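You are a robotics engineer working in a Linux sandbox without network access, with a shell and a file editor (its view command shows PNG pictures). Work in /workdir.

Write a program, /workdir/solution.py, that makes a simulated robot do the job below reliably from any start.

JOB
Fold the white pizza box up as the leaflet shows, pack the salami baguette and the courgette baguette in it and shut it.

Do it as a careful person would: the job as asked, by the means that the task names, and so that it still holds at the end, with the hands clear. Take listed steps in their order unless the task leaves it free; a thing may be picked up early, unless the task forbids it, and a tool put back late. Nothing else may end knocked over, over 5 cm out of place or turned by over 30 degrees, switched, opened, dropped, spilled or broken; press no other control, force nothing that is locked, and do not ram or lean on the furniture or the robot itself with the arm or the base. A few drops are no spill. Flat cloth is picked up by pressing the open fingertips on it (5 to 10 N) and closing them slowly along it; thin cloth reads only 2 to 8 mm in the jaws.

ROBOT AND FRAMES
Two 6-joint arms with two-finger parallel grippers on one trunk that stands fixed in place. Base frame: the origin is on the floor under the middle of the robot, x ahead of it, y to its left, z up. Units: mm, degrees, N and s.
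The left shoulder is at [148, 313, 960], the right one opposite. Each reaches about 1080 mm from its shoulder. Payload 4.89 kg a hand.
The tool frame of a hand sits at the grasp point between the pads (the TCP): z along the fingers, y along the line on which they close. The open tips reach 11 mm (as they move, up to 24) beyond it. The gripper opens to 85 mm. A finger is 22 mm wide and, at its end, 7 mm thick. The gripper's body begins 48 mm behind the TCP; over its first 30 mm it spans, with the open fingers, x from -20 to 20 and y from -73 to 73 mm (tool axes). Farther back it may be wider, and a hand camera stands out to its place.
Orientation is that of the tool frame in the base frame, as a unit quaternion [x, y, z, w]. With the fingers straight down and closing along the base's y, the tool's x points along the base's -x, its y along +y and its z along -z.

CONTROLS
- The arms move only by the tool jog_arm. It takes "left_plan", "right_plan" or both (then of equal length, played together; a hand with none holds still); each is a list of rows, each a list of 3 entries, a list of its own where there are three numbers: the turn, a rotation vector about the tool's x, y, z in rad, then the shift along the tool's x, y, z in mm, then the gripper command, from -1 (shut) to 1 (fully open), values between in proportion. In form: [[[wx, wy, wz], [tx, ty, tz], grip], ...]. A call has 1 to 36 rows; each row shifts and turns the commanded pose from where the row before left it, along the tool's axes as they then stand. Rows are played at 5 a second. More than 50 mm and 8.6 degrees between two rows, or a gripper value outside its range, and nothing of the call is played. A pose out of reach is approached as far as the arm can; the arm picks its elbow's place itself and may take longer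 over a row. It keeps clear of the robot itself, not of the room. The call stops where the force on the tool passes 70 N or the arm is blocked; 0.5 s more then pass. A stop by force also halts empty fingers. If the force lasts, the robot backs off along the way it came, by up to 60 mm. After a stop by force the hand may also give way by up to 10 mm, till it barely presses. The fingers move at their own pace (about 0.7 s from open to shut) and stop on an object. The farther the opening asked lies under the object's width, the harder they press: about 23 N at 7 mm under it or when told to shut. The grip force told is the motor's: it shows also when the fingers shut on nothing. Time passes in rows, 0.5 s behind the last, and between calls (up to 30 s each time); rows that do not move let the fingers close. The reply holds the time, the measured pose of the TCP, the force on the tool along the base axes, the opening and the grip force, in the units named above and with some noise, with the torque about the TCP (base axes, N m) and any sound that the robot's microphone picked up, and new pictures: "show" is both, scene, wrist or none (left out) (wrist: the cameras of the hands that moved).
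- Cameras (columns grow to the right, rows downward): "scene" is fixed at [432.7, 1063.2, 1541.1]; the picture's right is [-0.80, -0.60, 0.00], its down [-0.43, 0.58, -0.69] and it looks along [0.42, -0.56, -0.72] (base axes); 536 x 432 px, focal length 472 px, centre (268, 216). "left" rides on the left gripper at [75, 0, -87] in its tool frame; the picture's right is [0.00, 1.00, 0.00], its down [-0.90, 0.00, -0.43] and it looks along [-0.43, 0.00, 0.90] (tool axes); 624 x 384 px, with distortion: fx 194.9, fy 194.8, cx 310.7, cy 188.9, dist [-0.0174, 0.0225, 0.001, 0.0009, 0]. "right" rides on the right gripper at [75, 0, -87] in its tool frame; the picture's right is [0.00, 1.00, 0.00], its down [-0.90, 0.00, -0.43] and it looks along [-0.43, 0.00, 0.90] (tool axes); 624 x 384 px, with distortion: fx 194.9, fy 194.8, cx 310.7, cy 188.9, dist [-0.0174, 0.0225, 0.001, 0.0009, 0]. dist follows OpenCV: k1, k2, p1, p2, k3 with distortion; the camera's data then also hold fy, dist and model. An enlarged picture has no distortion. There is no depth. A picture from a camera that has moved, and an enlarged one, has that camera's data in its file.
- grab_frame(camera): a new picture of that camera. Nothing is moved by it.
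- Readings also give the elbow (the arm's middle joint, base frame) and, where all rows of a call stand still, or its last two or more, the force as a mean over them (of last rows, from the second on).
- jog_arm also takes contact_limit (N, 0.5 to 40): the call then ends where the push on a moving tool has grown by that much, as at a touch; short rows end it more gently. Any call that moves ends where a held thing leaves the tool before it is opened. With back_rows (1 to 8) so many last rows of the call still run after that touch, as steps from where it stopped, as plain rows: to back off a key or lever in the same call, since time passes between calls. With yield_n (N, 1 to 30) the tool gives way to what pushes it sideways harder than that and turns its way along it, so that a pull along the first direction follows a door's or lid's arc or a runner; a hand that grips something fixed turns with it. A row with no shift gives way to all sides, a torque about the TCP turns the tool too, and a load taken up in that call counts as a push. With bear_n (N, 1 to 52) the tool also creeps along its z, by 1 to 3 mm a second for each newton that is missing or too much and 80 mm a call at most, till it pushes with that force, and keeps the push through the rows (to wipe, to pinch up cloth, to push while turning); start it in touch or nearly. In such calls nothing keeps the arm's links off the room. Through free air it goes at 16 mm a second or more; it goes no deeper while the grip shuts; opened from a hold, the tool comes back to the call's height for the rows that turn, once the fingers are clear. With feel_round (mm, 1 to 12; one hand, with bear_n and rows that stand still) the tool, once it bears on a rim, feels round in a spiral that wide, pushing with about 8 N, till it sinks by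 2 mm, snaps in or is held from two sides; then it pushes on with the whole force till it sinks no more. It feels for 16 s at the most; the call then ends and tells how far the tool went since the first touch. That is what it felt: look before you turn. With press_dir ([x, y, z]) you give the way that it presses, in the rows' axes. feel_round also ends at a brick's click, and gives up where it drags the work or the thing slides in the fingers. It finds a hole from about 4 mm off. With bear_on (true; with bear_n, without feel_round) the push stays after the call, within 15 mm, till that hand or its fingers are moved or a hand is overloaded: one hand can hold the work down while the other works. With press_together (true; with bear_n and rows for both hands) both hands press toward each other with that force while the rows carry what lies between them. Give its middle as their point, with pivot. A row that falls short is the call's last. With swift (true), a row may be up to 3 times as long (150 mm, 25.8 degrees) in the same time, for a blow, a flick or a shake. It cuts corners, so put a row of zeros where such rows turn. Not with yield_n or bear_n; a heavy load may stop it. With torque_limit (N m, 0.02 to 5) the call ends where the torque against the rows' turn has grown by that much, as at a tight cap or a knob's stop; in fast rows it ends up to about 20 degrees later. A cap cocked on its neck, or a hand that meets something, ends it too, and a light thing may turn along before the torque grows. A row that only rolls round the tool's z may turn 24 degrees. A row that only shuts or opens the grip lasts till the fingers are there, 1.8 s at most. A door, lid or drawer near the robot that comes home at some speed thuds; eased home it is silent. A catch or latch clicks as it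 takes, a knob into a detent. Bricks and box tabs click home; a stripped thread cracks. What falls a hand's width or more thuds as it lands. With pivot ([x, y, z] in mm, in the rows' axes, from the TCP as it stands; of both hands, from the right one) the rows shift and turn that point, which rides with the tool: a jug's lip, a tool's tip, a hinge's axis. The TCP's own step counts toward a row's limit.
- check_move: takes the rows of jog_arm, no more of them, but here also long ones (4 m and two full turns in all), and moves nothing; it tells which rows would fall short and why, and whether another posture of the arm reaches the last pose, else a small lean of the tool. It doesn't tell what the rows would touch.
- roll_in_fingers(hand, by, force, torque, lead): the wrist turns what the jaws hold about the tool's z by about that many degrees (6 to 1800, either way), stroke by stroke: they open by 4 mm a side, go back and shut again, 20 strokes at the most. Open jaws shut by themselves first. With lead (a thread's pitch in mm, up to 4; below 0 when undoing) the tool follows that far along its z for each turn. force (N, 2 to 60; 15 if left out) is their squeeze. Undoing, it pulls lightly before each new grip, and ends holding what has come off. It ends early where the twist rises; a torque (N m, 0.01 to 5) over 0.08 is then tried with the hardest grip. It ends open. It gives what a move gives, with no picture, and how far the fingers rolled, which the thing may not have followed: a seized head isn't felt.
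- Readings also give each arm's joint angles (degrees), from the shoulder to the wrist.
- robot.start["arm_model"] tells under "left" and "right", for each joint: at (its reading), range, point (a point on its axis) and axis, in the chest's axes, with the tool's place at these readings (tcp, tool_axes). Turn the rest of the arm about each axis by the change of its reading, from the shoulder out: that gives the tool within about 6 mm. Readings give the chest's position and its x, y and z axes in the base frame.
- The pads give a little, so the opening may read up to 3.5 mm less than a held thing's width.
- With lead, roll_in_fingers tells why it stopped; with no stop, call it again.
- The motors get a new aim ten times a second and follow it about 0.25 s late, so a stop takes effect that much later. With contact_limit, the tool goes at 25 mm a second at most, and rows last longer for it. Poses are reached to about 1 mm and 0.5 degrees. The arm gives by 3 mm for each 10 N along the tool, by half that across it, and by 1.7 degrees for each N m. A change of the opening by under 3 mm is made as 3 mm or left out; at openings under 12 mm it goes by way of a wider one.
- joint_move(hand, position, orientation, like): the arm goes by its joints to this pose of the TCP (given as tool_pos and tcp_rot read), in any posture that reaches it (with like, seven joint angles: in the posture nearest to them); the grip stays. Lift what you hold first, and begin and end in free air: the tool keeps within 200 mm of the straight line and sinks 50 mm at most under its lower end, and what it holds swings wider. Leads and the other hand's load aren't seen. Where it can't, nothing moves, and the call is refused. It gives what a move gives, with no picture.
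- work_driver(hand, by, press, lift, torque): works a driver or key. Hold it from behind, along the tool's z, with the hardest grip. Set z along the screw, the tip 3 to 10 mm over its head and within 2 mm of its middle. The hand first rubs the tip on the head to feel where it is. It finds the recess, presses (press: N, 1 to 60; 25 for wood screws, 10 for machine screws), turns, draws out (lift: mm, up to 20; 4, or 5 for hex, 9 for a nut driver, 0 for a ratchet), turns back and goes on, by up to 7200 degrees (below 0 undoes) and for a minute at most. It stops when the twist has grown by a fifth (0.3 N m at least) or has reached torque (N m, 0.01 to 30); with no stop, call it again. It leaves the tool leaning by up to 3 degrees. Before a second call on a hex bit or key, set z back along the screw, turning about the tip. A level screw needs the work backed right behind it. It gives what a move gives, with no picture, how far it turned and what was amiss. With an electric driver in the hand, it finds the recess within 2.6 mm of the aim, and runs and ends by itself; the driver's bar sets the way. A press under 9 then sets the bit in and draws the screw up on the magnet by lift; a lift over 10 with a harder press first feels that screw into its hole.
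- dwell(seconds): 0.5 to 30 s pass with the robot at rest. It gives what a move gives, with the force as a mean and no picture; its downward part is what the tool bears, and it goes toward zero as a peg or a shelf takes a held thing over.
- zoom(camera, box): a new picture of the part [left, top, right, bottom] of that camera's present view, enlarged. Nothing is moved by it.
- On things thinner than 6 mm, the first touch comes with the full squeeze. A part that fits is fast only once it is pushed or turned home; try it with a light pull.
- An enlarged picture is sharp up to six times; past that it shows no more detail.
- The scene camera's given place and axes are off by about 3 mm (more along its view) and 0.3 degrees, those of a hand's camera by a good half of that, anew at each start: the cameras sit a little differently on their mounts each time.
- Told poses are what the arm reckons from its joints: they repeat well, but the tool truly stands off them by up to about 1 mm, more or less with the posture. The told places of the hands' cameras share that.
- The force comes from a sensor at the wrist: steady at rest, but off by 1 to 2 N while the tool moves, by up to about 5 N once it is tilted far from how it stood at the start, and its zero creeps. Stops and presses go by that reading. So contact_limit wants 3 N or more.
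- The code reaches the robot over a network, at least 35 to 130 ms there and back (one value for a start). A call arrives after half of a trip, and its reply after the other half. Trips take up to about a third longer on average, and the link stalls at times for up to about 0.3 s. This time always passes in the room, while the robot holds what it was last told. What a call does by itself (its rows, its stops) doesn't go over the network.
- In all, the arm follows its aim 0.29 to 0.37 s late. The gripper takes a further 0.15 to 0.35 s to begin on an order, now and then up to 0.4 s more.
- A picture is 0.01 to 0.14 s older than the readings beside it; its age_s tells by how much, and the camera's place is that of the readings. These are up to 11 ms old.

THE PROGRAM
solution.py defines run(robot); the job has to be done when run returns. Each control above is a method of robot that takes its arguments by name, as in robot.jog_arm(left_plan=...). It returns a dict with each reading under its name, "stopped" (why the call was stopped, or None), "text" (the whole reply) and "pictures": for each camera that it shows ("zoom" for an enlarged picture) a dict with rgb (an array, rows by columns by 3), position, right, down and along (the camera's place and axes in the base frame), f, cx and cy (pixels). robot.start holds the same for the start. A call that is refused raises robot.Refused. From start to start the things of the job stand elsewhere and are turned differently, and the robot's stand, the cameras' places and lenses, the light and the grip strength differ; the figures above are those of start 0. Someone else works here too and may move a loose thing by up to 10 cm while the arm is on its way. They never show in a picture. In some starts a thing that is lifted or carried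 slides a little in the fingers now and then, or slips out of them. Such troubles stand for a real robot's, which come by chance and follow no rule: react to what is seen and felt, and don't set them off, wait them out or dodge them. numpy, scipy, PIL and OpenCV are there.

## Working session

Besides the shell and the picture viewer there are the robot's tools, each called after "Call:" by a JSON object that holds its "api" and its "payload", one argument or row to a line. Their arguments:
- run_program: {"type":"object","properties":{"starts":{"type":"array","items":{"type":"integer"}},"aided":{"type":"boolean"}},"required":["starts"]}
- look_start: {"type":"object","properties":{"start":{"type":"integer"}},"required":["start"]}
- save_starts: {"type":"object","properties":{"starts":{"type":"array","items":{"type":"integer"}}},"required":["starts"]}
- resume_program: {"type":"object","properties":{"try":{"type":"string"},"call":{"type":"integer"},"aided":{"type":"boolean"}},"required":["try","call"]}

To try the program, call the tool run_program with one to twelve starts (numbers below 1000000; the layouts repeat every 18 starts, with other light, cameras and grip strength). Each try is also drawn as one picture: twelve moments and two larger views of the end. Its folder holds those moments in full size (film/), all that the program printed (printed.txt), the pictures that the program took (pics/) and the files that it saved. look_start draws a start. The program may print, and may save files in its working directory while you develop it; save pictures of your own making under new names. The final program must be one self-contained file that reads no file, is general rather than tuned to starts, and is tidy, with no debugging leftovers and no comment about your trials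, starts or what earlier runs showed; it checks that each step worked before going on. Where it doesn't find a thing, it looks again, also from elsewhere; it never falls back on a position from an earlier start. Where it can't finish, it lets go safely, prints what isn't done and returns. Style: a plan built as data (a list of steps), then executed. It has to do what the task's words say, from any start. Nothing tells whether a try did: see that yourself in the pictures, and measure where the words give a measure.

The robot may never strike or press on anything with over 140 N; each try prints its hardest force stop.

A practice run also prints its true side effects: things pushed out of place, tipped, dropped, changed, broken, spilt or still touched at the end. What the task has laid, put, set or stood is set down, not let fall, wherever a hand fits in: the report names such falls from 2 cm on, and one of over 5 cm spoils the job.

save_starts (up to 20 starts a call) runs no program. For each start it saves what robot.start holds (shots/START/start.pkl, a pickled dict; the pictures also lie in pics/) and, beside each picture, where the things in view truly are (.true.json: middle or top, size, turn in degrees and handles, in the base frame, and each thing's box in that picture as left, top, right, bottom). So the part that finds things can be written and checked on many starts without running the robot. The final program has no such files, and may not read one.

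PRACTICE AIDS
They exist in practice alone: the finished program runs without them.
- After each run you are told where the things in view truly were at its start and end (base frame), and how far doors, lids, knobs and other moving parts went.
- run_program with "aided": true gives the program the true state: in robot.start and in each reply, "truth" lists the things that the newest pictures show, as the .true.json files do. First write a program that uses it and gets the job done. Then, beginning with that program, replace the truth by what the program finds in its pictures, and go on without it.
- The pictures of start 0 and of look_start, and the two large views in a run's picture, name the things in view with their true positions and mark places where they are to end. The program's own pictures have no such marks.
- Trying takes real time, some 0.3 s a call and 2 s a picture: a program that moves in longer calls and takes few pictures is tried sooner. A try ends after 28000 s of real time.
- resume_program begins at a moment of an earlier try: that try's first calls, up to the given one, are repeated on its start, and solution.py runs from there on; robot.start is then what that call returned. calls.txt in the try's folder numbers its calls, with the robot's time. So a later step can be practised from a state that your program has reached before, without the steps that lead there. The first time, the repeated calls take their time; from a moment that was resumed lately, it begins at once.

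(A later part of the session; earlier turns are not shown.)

Call:
{"api": "run_program", "payload": {
  "starts": [788796,929036,476931,926807,679255,115177,492586,607337]
}}

```text
start 788796: the program ran to its end; ended at 1122 s after 498 calls; force stops 0; side effects: none; picture: runs/104_start788796/film.png
truly, at the start (base frame, mm): white pizza box middle [843.0, 476.0, 741.0], turned 8.0 degrees; salami baguette middle [715.0, 178.0, 763.0], turned -161.0 degrees; white pizza box inside top [843.0, 478.0, 743.0], turned 8.0 degrees; courgette baguette middle [738.0, 88.0, 763.0], turned -169.0 degrees; red plug middle [756.0, -58.0, 747.0], turned -81.0 degrees; white pizza box left side middle [729.0, 459.0, 741.0], turned to 0.0 degrees (shut 90.0, open 0.0); white pizza box left back ear middle [711.0, 578.0, 741.0], turned to 0.0 degrees (shut 90.0, open 0.0); serving board middle [727.0, 134.0, 746.0], turned -166.0 degrees; white pizza box left front ear middle [747.0, 338.0, 741.0], turned to -0.0 degrees (shut 90.0, open 0.0); yellow plug middle [758.0, -198.0, 747.0], turned -81.0 degrees; white pizza box left lid wing middle [703.0, 697.0, 741.0], turned to 0.0 degrees (shut 90.0, open 0.0); white pizza box back wall middle [825.0, 595.0, 741.0], turned to -0.0 degrees (shut 90.0, open 0.0); white pizza box front wall middle [861.0, 357.0, 741.0], turned to -0.0 degrees (shut 90.0, open 0.0)
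truly, at the end (base frame, mm): white pizza box middle [707.0, 457.0, 741.0], turned 15.0 degrees; salami baguette middle [745.0, 471.0, 754.0], turned -75.0 degrees; white pizza box inside top [707.0, 459.0, 743.0], turned 15.0 degrees; courgette baguette middle [669.0, 445.0, 754.0], turned 105.0 degrees; white pizza box lid middle [705.0, 464.0, 786.0], turned to 94.4 degrees (shut 90.0, open 0.0); white pizza box wall top middle [731.0, 367.0, 789.0], turned to 93.2 degrees (shut 90.0, open 0.0); white pizza box right lid wing middle [788.0, 483.0, 768.0], turned to 95.7 degrees (shut 90.0, open 0.0); white pizza box right side middle [796.0, 480.0, 766.0], turned to 89.6 degrees (shut 90.0, open 0.0); white pizza box right back ear middle [746.0, 564.0, 766.0], turned to 89.4 degrees (shut 90.0, open 0.0); white pizza box inner wall middle [730.0, 370.0, 766.0], turned to 85.9 degrees (shut 90.0, open 0.0); white pizza box lid flap middle [729.0, 375.0, 764.0], turned to 85.3 degrees (shut 90.0, open 0.0); white pizza box front wall middle [732.0, 363.0, 766.0], turned to 89.4 degrees (shut 90.0, open 0.0); white pizza box back wall middle [682.0, 552.0, 766.0], turned to 87.5 degrees (shut 90.0, open 0.0); white pizza box left lid wing middle [624.0, 440.0, 768.0], turned to 97.1 degrees (shut 90.0, open 0.0); white pizza box left side middle [619.0, 434.0, 766.0], turned to 90.1 degrees (shut 90.0, open 0.0); white pizza box left front ear middle [671.0, 351.0, 765.0], turned to 89.6 degrees (shut 90.0, open 0.0)
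truly, parts that move: white pizza box left side turns from 90 (shut) to 0 (open) degrees: 0 at the start, 0 to 146.9 on the way, 90.1 at the end; white pizza box left back ear turns from 90 (shut) to 0 (open) degrees: 0 at the start, -26.5 to 152.1 on the way, 90.4 at the end; white pizza box left front ear turns from 90 (shut) to 0 (open) degrees: -0 at the start, -26 to 151.7 on the way, 89.6 at the end; white pizza box left lid wing turns from 90 (shut) to 0 (open) degrees: 0 at the start, 0 to 163.9 on the way, 97.1 at the end; white pizza box back wall turns from 90 (shut) to 0 (open) degrees: -0 at the start, -1.5 to 90.5 on the way, 87.5 at the end; white pizza box front wall turns from 90 (shut) to 0 (open) degrees: -0 at the start, -0.8 to 90.5 on the way, 89.4 at the end; white pizza box lid turns from 90 (shut) to 0 (open) degrees: 0 at the start, -3.1 to 94.4 on the way, 94.4 at the end; white pizza box right back ear turns from 90 (shut) to 0 (open) degrees: 0 at the start, -26.3 to 152.5 on the way, 89.4 at the end
The box is folded, packed and shut.

start 929036: the program ran to its end; ended at 1116 s after 503 calls; force stops 0; side effects: none; picture: runs/104_start929036/film.png
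truly, at the start (base frame, mm): white pizza box middle [762.0, 484.0, 741.0], turned -28.0 degrees; salami baguette middle [758.0, 124.0, 763.0], turned -46.0 degrees; white pizza box inside top [762.0, 486.0, 743.0], turned -28.0 degrees; courgette baguette middle [829.0, 182.0, 763.0], turned -54.0 degrees; white pizza box left side middle [660.0, 539.0, 741.0], turned to 0.0 degrees (shut 90.0, open 0.0); white pizza box left front ear middle [602.0, 431.0, 741.0], turned to -0.0 degrees (shut 90.0, open 0.0); white pizza box left back ear middle [717.0, 645.0, 741.0], turned to 0.0 degrees (shut 90.0, open 0.0); red plug middle [756.0, -58.0, 747.0], turned -81.0 degrees; white pizza box front wall middle [705.0, 378.0, 741.0], turned to -0.0 degrees (shut 90.0, open 0.0); white pizza box wall top middle [692.0, 354.0, 741.0], turned to -0.0 degrees (shut 90.0, open 0.0); white pizza box inner wall middle [679.0, 330.0, 741.0], turned to 0.0 degrees (shut 90.0, open 0.0); yellow plug middle [758.0, -198.0, 747.0], turned -81.0 degrees; serving board middle [793.0, 152.0, 746.0], turned -51.0 degrees; white pizza box back wall middle [819.0, 591.0, 741.0], turned to -0.0 degrees (shut 90.0, open 0.0); white pizza box left lid wing middle [781.0, 745.0, 741.0], turned to 0.0 degrees (shut 90.0, open 0.0)
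truly, at the end (base frame, mm): white pizza box middle [707.0, 454.0, 741.0], turned 15.0 degrees; salami baguette middle [746.0, 466.0, 754.0], turned -75.0 degrees; white pizza box inside top [707.0, 456.0, 743.0], turned 15.0 degrees; white pizza box lid middle [706.0, 461.0, 787.0], turned to 94.2 degrees (shut 90.0, open 0.0); white pizza box wall top middle [731.0, 364.0, 789.0], turned to 93.2 degrees (shut 90.0, open 0.0); white pizza box right lid wing middle [789.0, 480.0, 768.0], turned to 96.1 degrees (shut 90.0, open 0.0); white pizza box right side middle [796.0, 477.0, 766.0], turned to 89.7 degrees (shut 90.0, open 0.0); white pizza box right back ear middle [747.0, 561.0, 766.0], turned to 89.4 degrees (shut 90.0, open 0.0); white pizza box lid flap middle [729.0, 372.0, 764.0], turned to 85.5 degrees (shut 90.0, open 0.0); white pizza box inner wall middle [730.0, 367.0, 766.0], turned to 86.0 degrees (shut 90.0, open 0.0); white pizza box back wall middle [683.0, 549.0, 766.0], turned to 87.5 degrees (shut 90.0, open 0.0); white pizza box front wall middle [732.0, 360.0, 766.0], turned to 89.4 degrees (shut 90.0, open 0.0); white pizza box left lid wing middle [624.0, 437.0, 768.0], turned to 95.9 degrees (shut 90.0, open 0.0); white pizza box left side middle [619.0, 431.0, 766.0], turned to 90.0 degrees (shut 90.0, open 0.0); white pizza box left front ear middle [671.0, 348.0, 766.0], turned to 89.6 degrees (shut 90.0, open 0.0); white pizza box left back ear middle [622.0, 528.0, 765.0], turned to 89.4 degrees (shut 90.0, open 0.0)
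truly, parts that move: white pizza box left side turns from 90 (shut) to 0 (open) degrees: 0 at the start, 0 to 147.8 on the way, 90 at the end; white pizza box left front ear turns from 90 (shut) to 0 (open) degrees: -0 at the start, -27.8 to 151.8 on the way, 89.6 at the end; white pizza box left back ear turns from 90 (shut) to 0 (open) degrees: 0 at the start, -27.8 to 151.4 on the way, 89.4 at the end; white pizza box front wall turns from 90 (shut) to 0 (open) degrees: -0 at the start, -1.7 to 90.5 on the way, 89.4 at the end; white pizza box wall top turns from 90 (shut) to 0 (open) degrees: -0 at the start, -0.3 to 95 on the way, 93.2 at the end; white pizza box inner wall turns from 90 (shut) to 0 (open) degrees: 0 at the start, -0.2 to 129.2 on the way, 86 at the end; white pizza box back wall turns from 90 (shut) to 0 (open) degrees: -0 at the start, -1.1 to 90.5 on the way, 87.5 at the end; white pizza box left lid wing turns from 90 (shut) to 0 (open) degrees: 0 at the start, 0 to 162 on the way, 95.9 at the end
The box is folded, packed and shut.

start 476931: the program ran to its end; ended at 1108 s after 484 calls; force stops 0; side effects: none; picture: runs/104_start476931/film.png
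truly, at the start (base frame, mm): white pizza box middle [795.0, 499.0, 741.0], turned 18.0 degrees; salami baguette middle [748.0, 189.0, 763.0], turned 172.0 degrees; white pizza box inside top [795.0, 501.0, 743.0], turned 18.0 degrees; courgette baguette middle [728.0, 99.0, 763.0], turned 164.0 degrees; white pizza box left back ear middle [648.0, 577.0, 741.0], turned to 0.0 degrees (shut 90.0, open 0.0); white pizza box left side middle [686.0, 463.0, 741.0], turned to 0.0 degrees (shut 90.0, open 0.0); red plug middle [756.0, -58.0, 747.0], turned -81.0 degrees; white pizza box left lid wing middle [619.0, 693.0, 741.0], turned to 0.0 degrees (shut 90.0, open 0.0); serving board middle [738.0, 145.0, 746.0], turned 167.0 degrees; white pizza box left front ear middle [724.0, 347.0, 741.0], turned to -0.0 degrees (shut 90.0, open 0.0); white pizza box back wall middle [757.0, 614.0, 741.0], turned to -0.0 degrees (shut 90.0, open 0.0); yellow plug middle [758.0, -198.0, 747.0], turned -81.0 degrees; white pizza box lid middle [721.0, 723.0, 741.0], turned to 0.0 degrees (shut 90.0, open 0.0); white pizza box front wall middle [833.0, 385.0, 741.0], turned to -0.0 degrees (shut 90.0, open 0.0); white pizza box wall top middle [842.0, 359.0, 741.0], turned to -0.0 degrees (shut 90.0, open 0.0)
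truly, at the end (base frame, mm): white pizza box middle [707.0, 454.0, 741.0], turned 14.0 degrees; salami baguette middle [747.0, 459.0, 754.0], turned 103.0 degrees; white pizza box inside top [707.0, 456.0, 743.0], turned 14.0 degrees; courgette baguette middle [669.0, 442.0, 754.0], turned 104.0 degrees; white pizza box lid middle [705.0, 461.0, 786.0], turned to 94.5 degrees (shut 90.0, open 0.0); white pizza box wall top middle [729.0, 363.0, 789.0], turned to 93.1 degrees (shut 90.0, open 0.0); white pizza box right lid wing middle [788.0, 478.0, 767.0], turned to 96.1 degrees (shut 90.0, open 0.0); white pizza box right side middle [796.0, 476.0, 766.0], turned to 89.7 degrees (shut 90.0, open 0.0); white pizza box right back ear middle [748.0, 560.0, 766.0], turned to 89.4 degrees (shut 90.0, open 0.0); white pizza box right front ear middle [790.0, 378.0, 766.0], turned to 89.6 degrees (shut 90.0, open 0.0); white pizza box inner wall middle [728.0, 367.0, 766.0], turned to 86.1 degrees (shut 90.0, open 0.0); white pizza box lid flap middle [727.0, 371.0, 763.0], turned to 85.2 degrees (shut 90.0, open 0.0); white pizza box back wall middle [684.0, 549.0, 766.0], turned to 87.5 degrees (shut 90.0, open 0.0); white pizza box front wall middle [730.0, 360.0, 766.0], turned to 89.4 degrees (shut 90.0, open 0.0); white pizza box left lid wing middle [623.0, 438.0, 767.0], turned to 96.3 degrees (shut 90.0, open 0.0); white pizza box left side middle [618.0, 432.0, 766.0], turned to 89.8 degrees (shut 90.0, open 0.0)
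truly, parts that move: white pizza box left back ear turns from 90 (shut) to 0 (open) degrees: 0 at the start, -27.9 to 152.4 on the way, 90.7 at the end; white pizza box left side turns from 90 (shut) to 0 (open) degrees: 0 at the start, 0 to 147.4 on the way, 89.8 at the end; white pizza box left lid wing turns from 90 (shut) to 0 (open) degrees: 0 at the start, 0 to 162.9 on the way, 96.3 at the end; white pizza box left front ear turns from 90 (shut) to 0 (open) degrees: -0 at the start, -27.5 to 151.7 on the way, 89.6 at the end; white pizza box back wall turns from 90 (shut) to 0 (open) degrees: -0 at the start, -1.3 to 90.5 on the way, 87.5 at the end; white pizza box lid turns from 90 (shut) to 0 (open) degrees: 0 at the start, -2.9 to 94.5 on the way, 94.5 at the end; white pizza box front wall turns from 90 (shut) to 0 (open) degrees: -0 at the start, -1.8 to 90.5 on the way, 89.4 at the end; white pizza box wall top turns from 90 (shut) to 0 (open) degrees: -0 at the start, -0 to 94.8 on the way, 93.1 at the end
The box is folded, packed and shut.

start 926807: the program ran to its end; ended at 1125 s after 477 calls; force stops 0; side effects: none; picture: runs/104_start926807/film.png
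truly, at the start (base frame, mm): white pizza box middle [738.0, 522.0, 741.0], turned -17.0 degrees; salami baguette middle [792.0, 232.0, 763.0], turned 171.0 degrees; white pizza box inside top [738.0, 523.0, 743.0], turned -17.0 degrees; courgette baguette middle [770.0, 143.0, 763.0], turned 163.0 degrees; white pizza box left side middle [627.0, 555.0, 741.0], turned to 0.0 degrees (shut 90.0, open 0.0); white pizza box left front ear middle [592.0, 438.0, 741.0], turned to -0.0 degrees (shut 90.0, open 0.0); red plug middle [756.0, -58.0, 747.0], turned -81.0 degrees; white pizza box left back ear middle [662.0, 670.0, 741.0], turned to 0.0 degrees (shut 90.0, open 0.0); yellow plug middle [758.0, -198.0, 747.0], turned -81.0 degrees; serving board middle [781.0, 188.0, 746.0], turned 166.0 degrees; white pizza box front wall middle [703.0, 406.0, 741.0], turned to -0.0 degrees (shut 90.0, open 0.0); white pizza box wall top middle [695.0, 380.0, 741.0], turned to -0.0 degrees (shut 90.0, open 0.0); white pizza box inner wall middle [687.0, 354.0, 741.0], turned to 0.0 degrees (shut 90.0, open 0.0); white pizza box left lid wing middle [706.0, 782.0, 741.0], turned to 0.0 degrees (shut 90.0, open 0.0); white pizza box back wall middle [773.0, 637.0, 741.0], turned to -0.0 degrees (shut 90.0, open 0.0)
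truly, at the end (base frame, mm): white pizza box middle [709.0, 452.0, 741.0], turned 15.0 degrees; salami baguette middle [749.0, 459.0, 754.0], turned 105.0 degrees; white pizza box inside top [709.0, 454.0, 743.0], turned 15.0 degrees; courgette baguette middle [671.0, 441.0, 754.0], turned 105.0 degrees; white pizza box lid middle [707.0, 459.0, 787.0], turned to 94.1 degrees (shut 90.0, open 0.0); white pizza box wall top middle [733.0, 362.0, 789.0], turned to 93.3 degrees (shut 90.0, open 0.0); white pizza box right lid wing middle [790.0, 478.0, 768.0], turned to 96.6 degrees (shut 90.0, open 0.0); white pizza box right side middle [798.0, 476.0, 766.0], turned to 89.7 degrees (shut 90.0, open 0.0); white pizza box right back ear middle [748.0, 559.0, 766.0], turned to 89.4 degrees (shut 90.0, open 0.0); white pizza box right front ear middle [793.0, 378.0, 766.0], turned to 89.6 degrees (shut 90.0, open 0.0); white pizza box lid flap middle [731.0, 370.0, 765.0], turned to 85.6 degrees (shut 90.0, open 0.0); white pizza box inner wall middle [732.0, 366.0, 765.0], turned to 85.8 degrees (shut 90.0, open 0.0); white pizza box back wall middle [684.0, 547.0, 766.0], turned to 87.5 degrees (shut 90.0, open 0.0); white pizza box front wall middle [734.0, 359.0, 766.0], turned to 89.4 degrees (shut 90.0, open 0.0); white pizza box left lid wing middle [626.0, 435.0, 768.0], turned to 97.0 degrees (shut 90.0, open 0.0); white pizza box left side middle [620.0, 429.0, 766.0], turned to 89.6 degrees (shut 90.0, open 0.0)
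truly, parts that move: white pizza box left side turns from 90 (shut) to 0 (open) degrees: 0 at the start, 0 to 147.5 on the way, 89.6 at the end; white pizza box left front ear turns from 90 (shut) to 0 (open) degrees: -0 at the start, -27.8 to 152.1 on the way, 89.6 at the end; white pizza box left back ear turns from 90 (shut) to 0 (open) degrees: 0 at the start, -27.8 to 152.1 on the way, 90.4 at the end; white pizza box front wall turns from 90 (shut) to 0 (open) degrees: -0 at the start, -1.7 to 90.6 on the way, 89.4 at the end; white pizza box wall top turns from 90 (shut) to 0 (open) degrees: -0 at the start, -0.3 to 95 on the way, 93.3 at the end; white pizza box inner wall turns from 90 (shut) to 0 (open) degrees: 0 at the start, -0.4 to 125.5 on the way, 85.8 at the end; white pizza box left lid wing turns from 90 (shut) to 0 (open) degrees: 0 at the start, 0 to 163.7 on the way, 97 at the end; white pizza box back wall turns from 90 (shut) to 0 (open) degrees: -0 at the start, -0.5 to 89.3 on the way, 87.5 at the end
The box is folded, packed and shut.

start 679255: the program ran to its end; ended at 1097 s after 481 calls; force stops 0; side effects: none; picture: runs/104_start679255/film.png
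truly, at the start (base frame, mm): white pizza box middle [758.0, 537.0, 741.0], turned 14.0 degrees; salami baguette middle [823.0, 193.0, 763.0], turned 89.0 degrees; white pizza box inside top [757.0, 538.0, 743.0], turned 14.0 degrees; courgette baguette middle [732.0, 203.0, 763.0], turned 81.0 degrees; white pizza box left side middle [646.0, 508.0, 741.0], turned to 0.0 degrees (shut 90.0, open 0.0); white pizza box left back ear middle [616.0, 625.0, 741.0], turned to 0.0 degrees (shut 90.0, open 0.0); white pizza box left front ear middle [676.0, 390.0, 741.0], turned to -0.0 degrees (shut 90.0, open 0.0); white pizza box left lid wing middle [596.0, 743.0, 741.0], turned to 0.0 degrees (shut 90.0, open 0.0)
truly, at the end (base frame, mm): white pizza box middle [709.0, 454.0, 741.0], turned 16.0 degrees; salami baguette middle [748.0, 463.0, 754.0], turned 106.0 degrees; white pizza box inside top [709.0, 456.0, 743.0], turned 16.0 degrees; courgette baguette middle [672.0, 442.0, 754.0], turned 106.0 degrees; white pizza box lid middle [707.0, 461.0, 786.0], turned to 94.5 degrees (shut 90.0, open 0.0); white pizza box wall top middle [735.0, 364.0, 789.0], turned to 93.1 degrees (shut 90.0, open 0.0); white pizza box right lid wing middle [790.0, 481.0, 767.0], turned to 95.9 degrees (shut 90.0, open 0.0); white pizza box right side middle [798.0, 479.0, 766.0], turned to 89.6 degrees (shut 90.0, open 0.0); white pizza box right front ear middle [795.0, 381.0, 766.0], turned to 89.6 degrees (shut 90.0, open 0.0); white pizza box right back ear middle [746.0, 561.0, 766.0], turned to 89.4 degrees (shut 90.0, open 0.0); white pizza box inner wall middle [734.0, 368.0, 766.0], turned to 86.0 degrees (shut 90.0, open 0.0); white pizza box lid flap middle [732.0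, 372.0, 763.0], turned to 85.2 degrees (shut 90.0, open 0.0); white pizza box front wall middle [735.0, 361.0, 766.0], turned to 89.4 degrees (shut 90.0, open 0.0); white pizza box back wall middle [683.0, 548.0, 766.0], turned to 87.5 degrees (shut 90.0, open 0.0); white pizza box left lid wing middle [626.0, 435.0, 767.0], turned to 95.5 degrees (shut 90.0, open 0.0); white pizza box left side middle [621.0, 429.0, 766.0], turned to 89.7 degrees (shut 90.0, open 0.0)
truly, parts that move: white pizza box left side turns from 90 (shut) to 0 (open) degrees: 0 at the start, 0 to 147.5 on the way, 89.7 at the end; white pizza box left back ear turns from 90 (shut) to 0 (open) degrees: 0 at the start, -27.8 to 152.4 on the way, 90.6 at the end; white pizza box left front ear turns from 90 (shut) to 0 (open) degrees: -0 at the start, -27.8 to 151.8 on the way, 89.6 at the end; white pizza box left lid wing turns from 90 (shut) to 0 (open) degrees: 0 at the start, 0 to 161.4 on the way, 95.5 at the end; white pizza box right side turns from 90 (shut) to 0 (open) degrees: 0 at the start, 0 to 147.6 on the way, 89.6 at the end; white pizza box back wall turns from 90 (shut) to 0 (open) degrees: -0 at the start, -0.9 to 90.5 on the way, 87.5 at the end; white pizza box right back ear turns from 90 (shut) to 0 (open) degrees: 0 at the start, -27.8 to 152.2 on the way, 89.4 at the end; white pizza box front wall turns from 90 (shut) to 0 (open) degrees: -0 at the start, -1.7 to 90.5 on the way, 89.4 at the end
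The box is folded, packed and shut.

start 115177: the program ran to its end; ended at 1085 s after 480 calls; force stops 0; side effects: none; picture: runs/104_start115177/film.png
truly, at the start (base frame, mm): white pizza box middle [853.0, 484.0, 741.0], turned -3.0 degrees; salami baguette middle [819.0, 124.0, 763.0], turned 59.0 degrees; white pizza box inside top [853.0, 485.0, 743.0], turned -3.0 degrees; courgette baguette middle [745.0, 179.0, 763.0], turned 51.0 degrees; white pizza box left side middle [737.0, 490.0, 741.0], turned to 0.0 degrees (shut 90.0, open 0.0); white pizza box left front ear middle [731.0, 368.0, 741.0], turned to -0.0 degrees (shut 90.0, open 0.0); white pizza box left back ear middle [744.0, 610.0, 741.0], turned to 0.0 degrees (shut 90.0, open 0.0)
truly, at the end (base frame, mm): white pizza box middle [706.0, 455.0, 741.0], turned 15.0 degrees; salami baguette middle [745.0, 464.0, 754.0], turned 105.0 degrees; white pizza box inside top [705.0, 456.0, 743.0], turned 15.0 degrees; courgette baguette middle [668.0, 442.0, 754.0], turned 105.0 degrees; white pizza box lid middle [704.0, 462.0, 786.0], turned to 94.5 degrees (shut 90.0, open 0.0); white pizza box wall top middle [730.0, 364.0, 789.0], turned to 92.7 degrees (shut 90.0, open 0.0); white pizza box right lid wing middle [787.0, 481.0, 767.0], turned to 95.6 degrees (shut 90.0, open 0.0); white pizza box right side middle [794.0, 479.0, 766.0], turned to 89.7 degrees (shut 90.0, open 0.0); white pizza box right front ear middle [790.0, 381.0, 766.0], turned to 89.6 degrees (shut 90.0, open 0.0); white pizza box right back ear middle [744.0, 562.0, 766.0], turned to 89.4 degrees (shut 90.0, open 0.0); white pizza box inner wall middle [729.0, 368.0, 766.0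], turned to 86.4 degrees (shut 90.0, open 0.0); white pizza box lid flap middle [728.0, 372.0, 763.0], turned to 85.2 degrees (shut 90.0, open 0.0); white pizza box front wall middle [731.0, 361.0, 766.0], turned to 89.4 degrees (shut 90.0, open 0.0); white pizza box back wall middle [680.0, 549.0, 766.0], turned to 87.5 degrees (shut 90.0, open 0.0); white pizza box left lid wing middle [622.0, 437.0, 767.0], turned to 96.5 degrees (shut 90.0, open 0.0); white pizza box left side middle [617.0, 431.0, 766.0], turned to 90.0 degrees (shut 90.0, open 0.0)
truly, parts that move: white pizza box left side turns from 90 (shut) to 0 (open) degrees: 0 at the start, 0 to 147.8 on the way, 90 at the end; white pizza box left front ear turns from 90 (shut) to 0 (open) degrees: -0 at the start, -27.8 to 151.4 on the way, 89.6 at the end; white pizza box left back ear turns from 90 (shut) to 0 (open) degrees: 0 at the start, -27.8 to 151.4 on the way, 89.9 at the end; white pizza box back wall turns from 90 (shut) to 0 (open) degrees: -0 at the start, -1.6 to 90.5 on the way, 87.5 at the end; white pizza box left lid wing turns from 90 (shut) to 0 (open) degrees: 0 at the start, 0 to 163.1 on the way, 96.5 at the end; white pizza box lid turns from 90 (shut) to 0 (open) degrees: 0 at the start, -1.7 to 94.5 on the way, 94.5 at the end; white pizza box right back ear turns from 90 (shut) to 0 (open) degrees: 0 at the start, -27.8 to 151.8 on the way, 89.4 at the end; white pizza box right side turns from 90 (shut) to 0 (open) degrees: 0 at the start, 0 to 147.3 on the way, 89.7 at the end
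The box is folded, packed and shut.

start 492586: the program ran to its end; ended at 1111 s after 481 calls; force stops 0; side effects: none; picture: runs/104_start492586/film.png
truly, at the start (base frame, mm): white pizza box middle [784.0, 493.0, 741.0], turned -9.0 degrees; salami baguette middle [734.0, 135.0, 763.0], turned -18.0 degrees; white pizza box inside top [785.0, 495.0, 743.0], turned -9.0 degrees; courgette baguette middle [771.0, 220.0, 763.0], turned -26.0 degrees; white pizza box left side middle [670.0, 511.0, 741.0], turned to 0.0 degrees (shut 90.0, open 0.0); white pizza box left back ear middle [689.0, 630.0, 741.0], turned to 0.0 degrees (shut 90.0, open 0.0); white pizza box left front ear middle [651.0, 390.0, 741.0], turned to -0.0 degrees (shut 90.0, open 0.0); white pizza box left lid wing middle [716.0, 746.0, 741.0], turned to 0.0 degrees (shut 90.0, open 0.0); white pizza box back wall middle [803.0, 612.0, 741.0], turned to -0.0 degrees (shut 90.0, open 0.0); red plug middle [756.0, -58.0, 747.0], turned -81.0 degrees; serving board middle [752.0, 177.0, 746.0], turned -23.0 degrees; white pizza box front wall middle [766.0, 374.0, 741.0], turned to -0.0 degrees (shut 90.0, open 0.0); white pizza box wall top middle [762.0, 347.0, 741.0], turned to -0.0 degrees (shut 90.0, open 0.0)
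truly, at the end (base frame, mm): white pizza box middle [706.0, 453.0, 741.0], turned 14.0 degrees; salami baguette middle [745.0, 466.0, 754.0], turned -76.0 degrees; white pizza box inside top [706.0, 455.0, 743.0], turned 14.0 degrees; courgette baguette middle [666.0, 446.0, 754.0], turned -77.0 degrees; white pizza box lid middle [704.0, 460.0, 786.0], turned to 94.5 degrees (shut 90.0, open 0.0); white pizza box wall top middle [729.0, 363.0, 789.0], turned to 91.2 degrees (shut 90.0, open 0.0); white pizza box right lid wing middle [787.0, 479.0, 767.0], turned to 96.5 degrees (shut 90.0, open 0.0); white pizza box right side middle [795.0, 476.0, 766.0], turned to 89.7 degrees (shut 90.0, open 0.0); white pizza box right back ear middle [746.0, 560.0, 766.0], turned to 89.4 degrees (shut 90.0, open 0.0); white pizza box right front ear middle [789.0, 378.0, 766.0], turned to 89.6 degrees (shut 90.0, open 0.0); white pizza box inner wall middle [728.0, 366.0, 766.0], turned to 87.9 degrees (shut 90.0, open 0.0); white pizza box lid flap middle [727.0, 371.0, 763.0], turned to 85.2 degrees (shut 90.0, open 0.0); white pizza box back wall middle [682.0, 548.0, 766.0], turned to 87.5 degrees (shut 90.0, open 0.0); white pizza box front wall middle [730.0, 359.0, 766.0], turned to 89.4 degrees (shut 90.0, open 0.0); white pizza box left lid wing middle [622.0, 437.0, 767.0], turned to 96.3 degrees (shut 90.0, open 0.0); white pizza box left side middle [617.0, 431.0, 766.0], turned to 89.9 degrees (shut 90.0, open 0.0)
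truly, parts that move: white pizza box left side turns from 90 (shut) to 0 (open) degrees: 0 at the start, 0 to 147.1 on the way, 89.9 at the end; white pizza box left back ear turns from 90 (shut) to 0 (open) degrees: 0 at the start, -27 to 152.1 on the way, 90.4 at the end; white pizza box left front ear turns from 90 (shut) to 0 (open) degrees: -0 at the start, -26.5 to 151.3 on the way, 89.6 at the end; white pizza box left lid wing turns from 90 (shut) to 0 (open) degrees: 0 at the start, 0 to 162.1 on the way, 96.3 at the end; white pizza box back wall turns from 90 (shut) to 0 (open) degrees: -0 at the start, -1.1 to 90.5 on the way, 87.5 at the end; white pizza box front wall turns from 90 (shut) to 0 (open) degrees: -0 at the start, -1.6 to 90.5 on the way, 89.4 at the end; white pizza box wall top turns from 90 (shut) to 0 (open) degrees: -0 at the start, -0 to 94.7 on the way, 91.2 at the end; white pizza box right back ear turns from 90 (shut) to 0 (open) degrees: 0 at the start, -26.6 to 152.2 on the way, 89.4 at the end
The box is folded, packed and shut.

start 607337: the program ran to its end; ended at 1100 s after 478 calls; force stops 0; side effects: none; picture: runs/104_start607337/film.png
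truly, at the start (base frame, mm): white pizza box middle [835.0, 557.0, 741.0], turned 18.0 degrees; salami baguette middle [811.0, 114.0, 763.0], turned -26.0 degrees; white pizza box inside top [834.0, 559.0, 743.0], turned 18.0 degrees; courgette baguette middle [859.0, 193.0, 763.0], turned -34.0 degrees; white pizza box left side middle [725.0, 522.0, 741.0], turned to 0.0 degrees (shut 90.0, open 0.0); white pizza box left back ear middle [688.0, 637.0, 741.0], turned to 0.0 degrees (shut 90.0, open 0.0); white pizza box left front ear middle [762.0, 406.0, 741.0], turned to -0.0 degrees (shut 90.0, open 0.0); white pizza box left lid wing middle [661.0, 753.0, 741.0], turned to 0.0 degrees (shut 90.0, open 0.0); white pizza box back wall middle [798.0, 673.0, 741.0], turned to -0.0 degrees (shut 90.0, open 0.0); white pizza box front wall middle [872.0, 442.0, 741.0], turned to -0.0 degrees (shut 90.0, open 0.0); white pizza box wall top middle [880.0, 416.0, 741.0], turned to -0.0 degrees (shut 90.0, open 0.0); white pizza box lid middle [763.0, 783.0, 741.0], turned to 0.0 degrees (shut 90.0, open 0.0); white pizza box inner wall middle [888.0, 391.0, 741.0], turned to 0.0 degrees (shut 90.0, open 0.0); white pizza box right side middle [945.0, 593.0, 741.0], turned to 0.0 degrees (shut 90.0, open 0.0); white pizza box right back ear middle [908.0, 707.0, 741.0], turned to 0.0 degrees (shut 90.0, open 0.0)
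truly, at the end (base frame, mm): white pizza box middle [752.0, 449.0, 741.0], turned 15.0 degrees; salami baguette middle [790.0, 463.0, 754.0], turned -75.0 degrees; white pizza box inside top [752.0, 451.0, 743.0], turned 15.0 degrees; courgette baguette middle [714.0, 442.0, 754.0], turned -75.0 degrees; white pizza box lid middle [750.0, 456.0, 787.0], turned to 94.2 degrees (shut 90.0, open 0.0); white pizza box wall top middle [777.0, 359.0, 789.0], turned to 92.2 degrees (shut 90.0, open 0.0); white pizza box right lid wing middle [833.0, 476.0, 768.0], turned to 96.3 degrees (shut 90.0, open 0.0); white pizza box right side middle [841.0, 473.0, 766.0], turned to 89.6 degrees (shut 90.0, open 0.0); white pizza box right back ear middle [790.0, 557.0, 766.0], turned to 89.4 degrees (shut 90.0, open 0.0); white pizza box right front ear middle [837.0, 376.0, 766.0], turned to 89.6 degrees (shut 90.0, open 0.0); white pizza box lid flap middle [775.0, 367.0, 764.0], turned to 85.5 degrees (shut 90.0, open 0.0); white pizza box inner wall middle [776.0, 363.0, 766.0], turned to 87.0 degrees (shut 90.0, open 0.0); white pizza box back wall middle [727.0, 544.0, 766.0], turned to 87.5 degrees (shut 90.0, open 0.0); white pizza box front wall middle [778.0, 356.0, 766.0], turned to 89.4 degrees (shut 90.0, open 0.0); white pizza box left lid wing middle [669.0, 431.0, 768.0], turned to 95.9 degrees (shut 90.0, open 0.0); white pizza box left side middle [664.0, 425.0, 766.0], turned to 90.1 degrees (shut 90.0, open 0.0)
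truly, parts that move: white pizza box left side turns from 90 (shut) to 0 (open) degrees: 0 at the start, 0 to 146.6 on the way, 90.1 at the end; white pizza box left back ear turns from 90 (shut) to 0 (open) degrees: 0 at the start, -25.3 to 151.6 on the way, 90.1 at the end; white pizza box left front ear turns from 90 (shut) to 0 (open) degrees: -0 at the start, -24.9 to 151.9 on the way, 89.6 at the end; white pizza box left lid wing turns from 90 (shut) to 0 (open) degrees: 0 at the start, 0 to 162 on the way, 95.9 at the end; white pizza box back wall turns from 90 (shut) to 0 (open) degrees: -0 at the start, -1.3 to 90.5 on the way, 87.5 at the end; white pizza box front wall turns from 90 (shut) to 0 (open) degrees: -0 at the start, -1.9 to 90.5 on the way, 89.4 at the end; white pizza box wall top turns from 90 (shut) to 0 (open) degrees: -0 at the start, -0 to 94 on the way, 92.2 at the end; white pizza box lid turns from 90 (shut) to 0 (open) degrees: 0 at the start, -4.1 to 94.2 on the way, 94.2 at the end
The box is folded, packed and shut.
```

Call:
{"api": "run_program", "payload": {
  "starts": [355321,868486,823164,88208,603279,969364,347789,819570,239036,187557]
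}}

```text
start 355321: the program ran to its end; ended at 1081 s after 484 calls; force stops 0; side effects: none; picture: runs/105_start355321/film.png
truly, at the start (base frame, mm): white pizza box middle [748.0, 511.0, 741.0], turned -21.0 degrees; salami baguette middle [810.0, 183.0, 763.0], turned -133.0 degrees; white pizza box inside top [749.0, 512.0, 743.0], turned -21.0 degrees; courgette baguette middle [871.0, 114.0, 763.0], turned -141.0 degrees; white pizza box left front ear middle [597.0, 437.0, 741.0], turned to -0.0 degrees (shut 90.0, open 0.0); white pizza box left side middle [640.0, 551.0, 741.0], turned to 0.0 degrees (shut 90.0, open 0.0); white pizza box inner wall middle [686.0, 347.0, 741.0], turned to 0.0 degrees (shut 90.0, open 0.0); red plug middle [756.0, -58.0, 747.0], turned -81.0 degrees; white pizza box wall top middle [696.0, 372.0, 741.0], turned to -0.0 degrees (shut 90.0, open 0.0); white pizza box front wall middle [706.0, 398.0, 741.0], turned to -0.0 degrees (shut 90.0, open 0.0); yellow plug middle [758.0, -198.0, 747.0], turned -81.0 degrees
truly, at the end (base frame, mm): white pizza box middle [706.0, 454.0, 741.0], turned 14.0 degrees; salami baguette middle [744.0, 467.0, 754.0], turned -76.0 degrees; white pizza box inside top [705.0, 455.0, 743.0], turned 14.0 degrees; courgette baguette middle [666.0, 448.0, 754.0], turned -75.0 degrees; white pizza box lid middle [704.0, 461.0, 786.0], turned to 94.5 degrees (shut 90.0, open 0.0); white pizza box wall top middle [728.0, 363.0, 789.0], turned to 91.4 degrees (shut 90.0, open 0.0); white pizza box right lid wing middle [787.0, 479.0, 767.0], turned to 95.6 degrees (shut 90.0, open 0.0); white pizza box right side middle [795.0, 476.0, 766.0], turned to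 89.7 degrees (shut 90.0, open 0.0); white pizza box right back ear middle [746.0, 560.0, 766.0], turned to 89.4 degrees (shut 90.0, open 0.0); white pizza box right front ear middle [789.0, 378.0, 766.0], turned to 89.6 degrees (shut 90.0, open 0.0); white pizza box inner wall middle [727.0, 367.0, 766.0], turned to 87.7 degrees (shut 90.0, open 0.0); white pizza box lid flap middle [726.0, 371.0, 763.0], turned to 85.2 degrees (shut 90.0, open 0.0); white pizza box back wall middle [682.0, 548.0, 766.0], turned to 87.5 degrees (shut 90.0, open 0.0); white pizza box front wall middle [729.0, 360.0, 766.0], turned to 89.4 degrees (shut 90.0, open 0.0); white pizza box left lid wing middle [622.0, 438.0, 767.0], turned to 96.1 degrees (shut 90.0, open 0.0); white pizza box left side middle [617.0, 432.0, 766.0], turned to 89.9 degrees (shut 90.0, open 0.0)
truly, parts that move: white pizza box left front ear turns from 90 (shut) to 0 (open) degrees: -0 at the start, -27.8 to 151.4 on the way, 89.6 at the end; white pizza box left side turns from 90 (shut) to 0 (open) degrees: 0 at the start, 0 to 147.6 on the way, 89.9 at the end; white pizza box inner wall turns from 90 (shut) to 0 (open) degrees: 0 at the start, -0.3 to 129.4 on the way, 87.7 at the end; white pizza box wall top turns from 90 (shut) to 0 (open) degrees: -0 at the start, -0.1 to 94.9 on the way, 91.4 at the end; white pizza box front wall turns from 90 (shut) to 0 (open) degrees: -0 at the start, -1.8 to 90.6 on the way, 89.4 at the end; white pizza box back wall turns from 90 (shut) to 0 (open) degrees: -0 at the start, -1 to 90.5 on the way, 87.5 at the end; white pizza box right side turns from 90 (shut) to 0 (open) degrees: 0 at the start, 0 to 147.4 on the way, 89.7 at the end; white pizza box right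 back ear turns from 90 (shut) to 0 (open) degrees: 0 at the start, -27.9 to 152.2 on the way, 89.4 at the end
The box is folded, packed and shut.

start 868486: the program ran to its end; ended at 1124 s after 470 calls; force stops 0; side effects: none; picture: runs/105_start868486/film.png
truly, at the start (base frame, mm): white pizza box middle [746.0, 513.0, 741.0], turned -9.0 degrees; salami baguette middle [791.0, 159.0, 763.0], turned -55.0 degrees; white pizza box inside top [747.0, 515.0, 743.0], turned -9.0 degrees; courgette baguette middle [871.0, 205.0, 763.0], turned -63.0 degrees; red plug middle [756.0, -58.0, 747.0], turned -81.0 degrees; white pizza box left front ear middle [614.0, 409.0, 741.0], turned to -0.0 degrees (shut 90.0, open 0.0); serving board middle [830.0, 181.0, 746.0], turned -60.0 degrees; white pizza box inner wall middle [720.0, 340.0, 741.0], turned to 0.0 degrees (shut 90.0, open 0.0); white pizza box left side middle [632.0, 530.0, 741.0], turned to 0.0 degrees (shut 90.0, open 0.0); white pizza box wall top middle [724.0, 367.0, 741.0], turned to -0.0 degrees (shut 90.0, open 0.0); yellow plug middle [758.0, -198.0, 747.0], turned -81.0 degrees; white pizza box front wall middle [728.0, 394.0, 741.0], turned to -0.0 degrees (shut 90.0, open 0.0)
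truly, at the end (base frame, mm): white pizza box middle [706.0, 455.0, 741.0], turned 15.0 degrees; salami baguette middle [743.0, 467.0, 754.0], turned -75.0 degrees; white pizza box inside top [705.0, 456.0, 743.0], turned 15.0 degrees; courgette baguette middle [666.0, 447.0, 754.0], turned -74.0 degrees; white pizza box lid middle [704.0, 461.0, 786.0], turned to 94.5 degrees (shut 90.0, open 0.0); white pizza box wall top middle [730.0, 364.0, 789.0], turned to 92.6 degrees (shut 90.0, open 0.0); white pizza box right lid wing middle [787.0, 481.0, 767.0], turned to 96.3 degrees (shut 90.0, open 0.0); white pizza box right side middle [794.0, 479.0, 766.0], turned to 89.7 degrees (shut 90.0, open 0.0); white pizza box right front ear middle [790.0, 381.0, 766.0], turned to 89.6 degrees (shut 90.0, open 0.0); white pizza box right back ear middle [744.0, 562.0, 766.0], turned to 89.4 degrees (shut 90.0, open 0.0); white pizza box inner wall middle [729.0, 368.0, 766.0], turned to 86.6 degrees (shut 90.0, open 0.0); white pizza box lid flap middle [728.0, 372.0, 763.0], turned to 85.2 degrees (shut 90.0, open 0.0); white pizza box front wall middle [731.0, 361.0, 766.0], turned to 89.4 degrees (shut 90.0, open 0.0); white pizza box back wall middle [680.0, 549.0, 766.0], turned to 87.5 degrees (shut 90.0, open 0.0); white pizza box left lid wing middle [623.0, 437.0, 767.0], turned to 96.9 degrees (shut 90.0, open 0.0); white pizza box left side middle [617.0, 431.0, 766.0], turned to 89.9 degrees (shut 90.0, open 0.0)
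truly, parts that move: white pizza box left front ear turns from 90 (shut) to 0 (open) degrees: -0 at the start, -27.8 to 151.4 on the way, 89.6 at the end; white pizza box inner wall turns from 90 (shut) to 0 (open) degrees: 0 at the start, -0.5 to 123.8 on the way, 86.6 at the end; white pizza box left side turns from 90 (shut) to 0 (open) degrees: 0 at the start, 0 to 147.8 on the way, 89.9 at the end; white pizza box wall top turns from 90 (shut) to 0 (open) degrees: -0 at the start, -0.2 to 94.4 on the way, 92.6 at the end; white pizza box front wall turns from 90 (shut) to 0 (open) degrees: -0 at the start, -1.6 to 90.5 on the way, 89.4 at the end; white pizza box back wall turns from 90 (shut) to 0 (open) degrees: -0 at the start, -1.2 to 90.3 on the way, 87.5 at the end; white pizza box right side turns from 90 (shut) to 0 (open) degrees: 0 at the start, 0 to 147.7 on the way, 89.7 at the end; white pizza box right back ear turns from 90 (shut) to 0 (open) degrees: 0 at the start, -27.8 to 152.3 on the way, 89.4 at the end
The box is folded, packed and shut.

start 823164: the program ran to its end; ended at 1085 s after 472 calls; force stops 0; side effects: none; picture: runs/105_start823164/film.png
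truly, at the start (base frame, mm): white pizza box middle [780.0, 561.0, 741.0], turned 12.0 degrees; salami baguette middle [808.0, 129.0, 763.0], turned 37.0 degrees; white pizza box inside top [780.0, 562.0, 743.0], turned 12.0 degrees; courgette baguette middle [760.0, 207.0, 763.0], turned 29.0 degrees; white pizza box left side middle [667.0, 536.0, 741.0], turned to 0.0 degrees (shut 90.0, open 0.0); white pizza box left back ear middle [642.0, 654.0, 741.0], turned to 0.0 degrees (shut 90.0, open 0.0); white pizza box left front ear middle [693.0, 417.0, 741.0], turned to -0.0 degrees (shut 90.0, open 0.0); white pizza box left lid wing middle [627.0, 773.0, 741.0], turned to 0.0 degrees (shut 90.0, open 0.0); white pizza box back wall middle [755.0, 679.0, 741.0], turned to -0.0 degrees (shut 90.0, open 0.0); white pizza box front wall middle [806.0, 442.0, 741.0], turned to -0.0 degrees (shut 90.0, open 0.0); white pizza box wall top middle [811.0, 416.0, 741.0], turned to -0.0 degrees (shut 90.0, open 0.0); white pizza box inner wall middle [817.0, 389.0, 741.0], turned to 0.0 degrees (shut 90.0, open 0.0); white pizza box lid middle [731.0, 792.0, 741.0], turned to 0.0 degrees (shut 90.0, open 0.0)
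truly, at the end (base frame, mm): white pizza box middle [707.0, 455.0, 741.0], turned 14.0 degrees; salami baguette middle [747.0, 462.0, 754.0], turned 104.0 degrees; white pizza box inside top [707.0, 457.0, 743.0], turned 14.0 degrees; courgette baguette middle [669.0, 444.0, 754.0], turned 104.0 degrees; white pizza box lid middle [705.0, 462.0, 786.0], turned to 94.5 degrees (shut 90.0, open 0.0); white pizza box wall top middle [730.0, 365.0, 789.0], turned to 92.7 degrees (shut 90.0, open 0.0); white pizza box right lid wing middle [789.0, 480.0, 767.0], turned to 95.2 degrees (shut 90.0, open 0.0); white pizza box right side middle [796.0, 477.0, 766.0], turned to 89.7 degrees (shut 90.0, open 0.0); white pizza box right front ear middle [790.0, 380.0, 766.0], turned to 89.6 degrees (shut 90.0, open 0.0); white pizza box right back ear middle [748.0, 562.0, 766.0], turned to 89.4 degrees (shut 90.0, open 0.0); white pizza box inner wall middle [729.0, 368.0, 766.0], turned to 86.5 degrees (shut 90.0, open 0.0); white pizza box lid flap middle [728.0, 373.0, 763.0], turned to 85.2 degrees (shut 90.0, open 0.0); white pizza box front wall middle [730.0, 361.0, 766.0], turned to 89.4 degrees (shut 90.0, open 0.0); white pizza box back wall middle [684.0, 550.0, 766.0], turned to 87.5 degrees (shut 90.0, open 0.0); white pizza box left lid wing middle [624.0, 440.0, 767.0], turned to 96.8 degrees (shut 90.0, open 0.0); white pizza box left side middle [618.0, 434.0, 766.0], turned to 89.9 degrees (shut 90.0, open 0.0)
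truly, parts that move: white pizza box left side turns from 90 (shut) to 0 (open) degrees: 0 at the start, 0 to 147.6 on the way, 89.9 at the end; white pizza box left back ear turns from 90 (shut) to 0 (open) degrees: 0 at the start, -27.8 to 152.2 on the way, 90.5 at the end; white pizza box left front ear turns from 90 (shut) to 0 (open) degrees: -0 at the start, -27.8 to 151.9 on the way, 89.6 at the end; white pizza box left lid wing turns from 90 (shut) to 0 (open) degrees: 0 at the start, 0 to 163.4 on the way, 96.8 at the end; white pizza box back wall turns from 90 (shut) to 0 (open) degrees: -0 at the start, -1.9 to 90.5 on the way, 87.5 at the end; white pizza box front wall turns from 90 (shut) to 0 (open) degrees: -0 at the start, -1.7 to 90.5 on the way, 89.4 at the end; white pizza box wall top turns from 90 (shut) to 0 (open) degrees: -0 at the start, -0.6 to 94.4 on the way, 92.7 at the end; white pizza box inner wall turns from 90 (shut) to 0 (open) degrees: 0 at the start, -0.9 to 130.1 on the way, 86.5 at the end
The box is folded, packed and shut.

start 88208: the program ran to its end; ended at 1093 s after 475 calls; force stops 0; side effects: none; picture: runs/105_start88208/film.png
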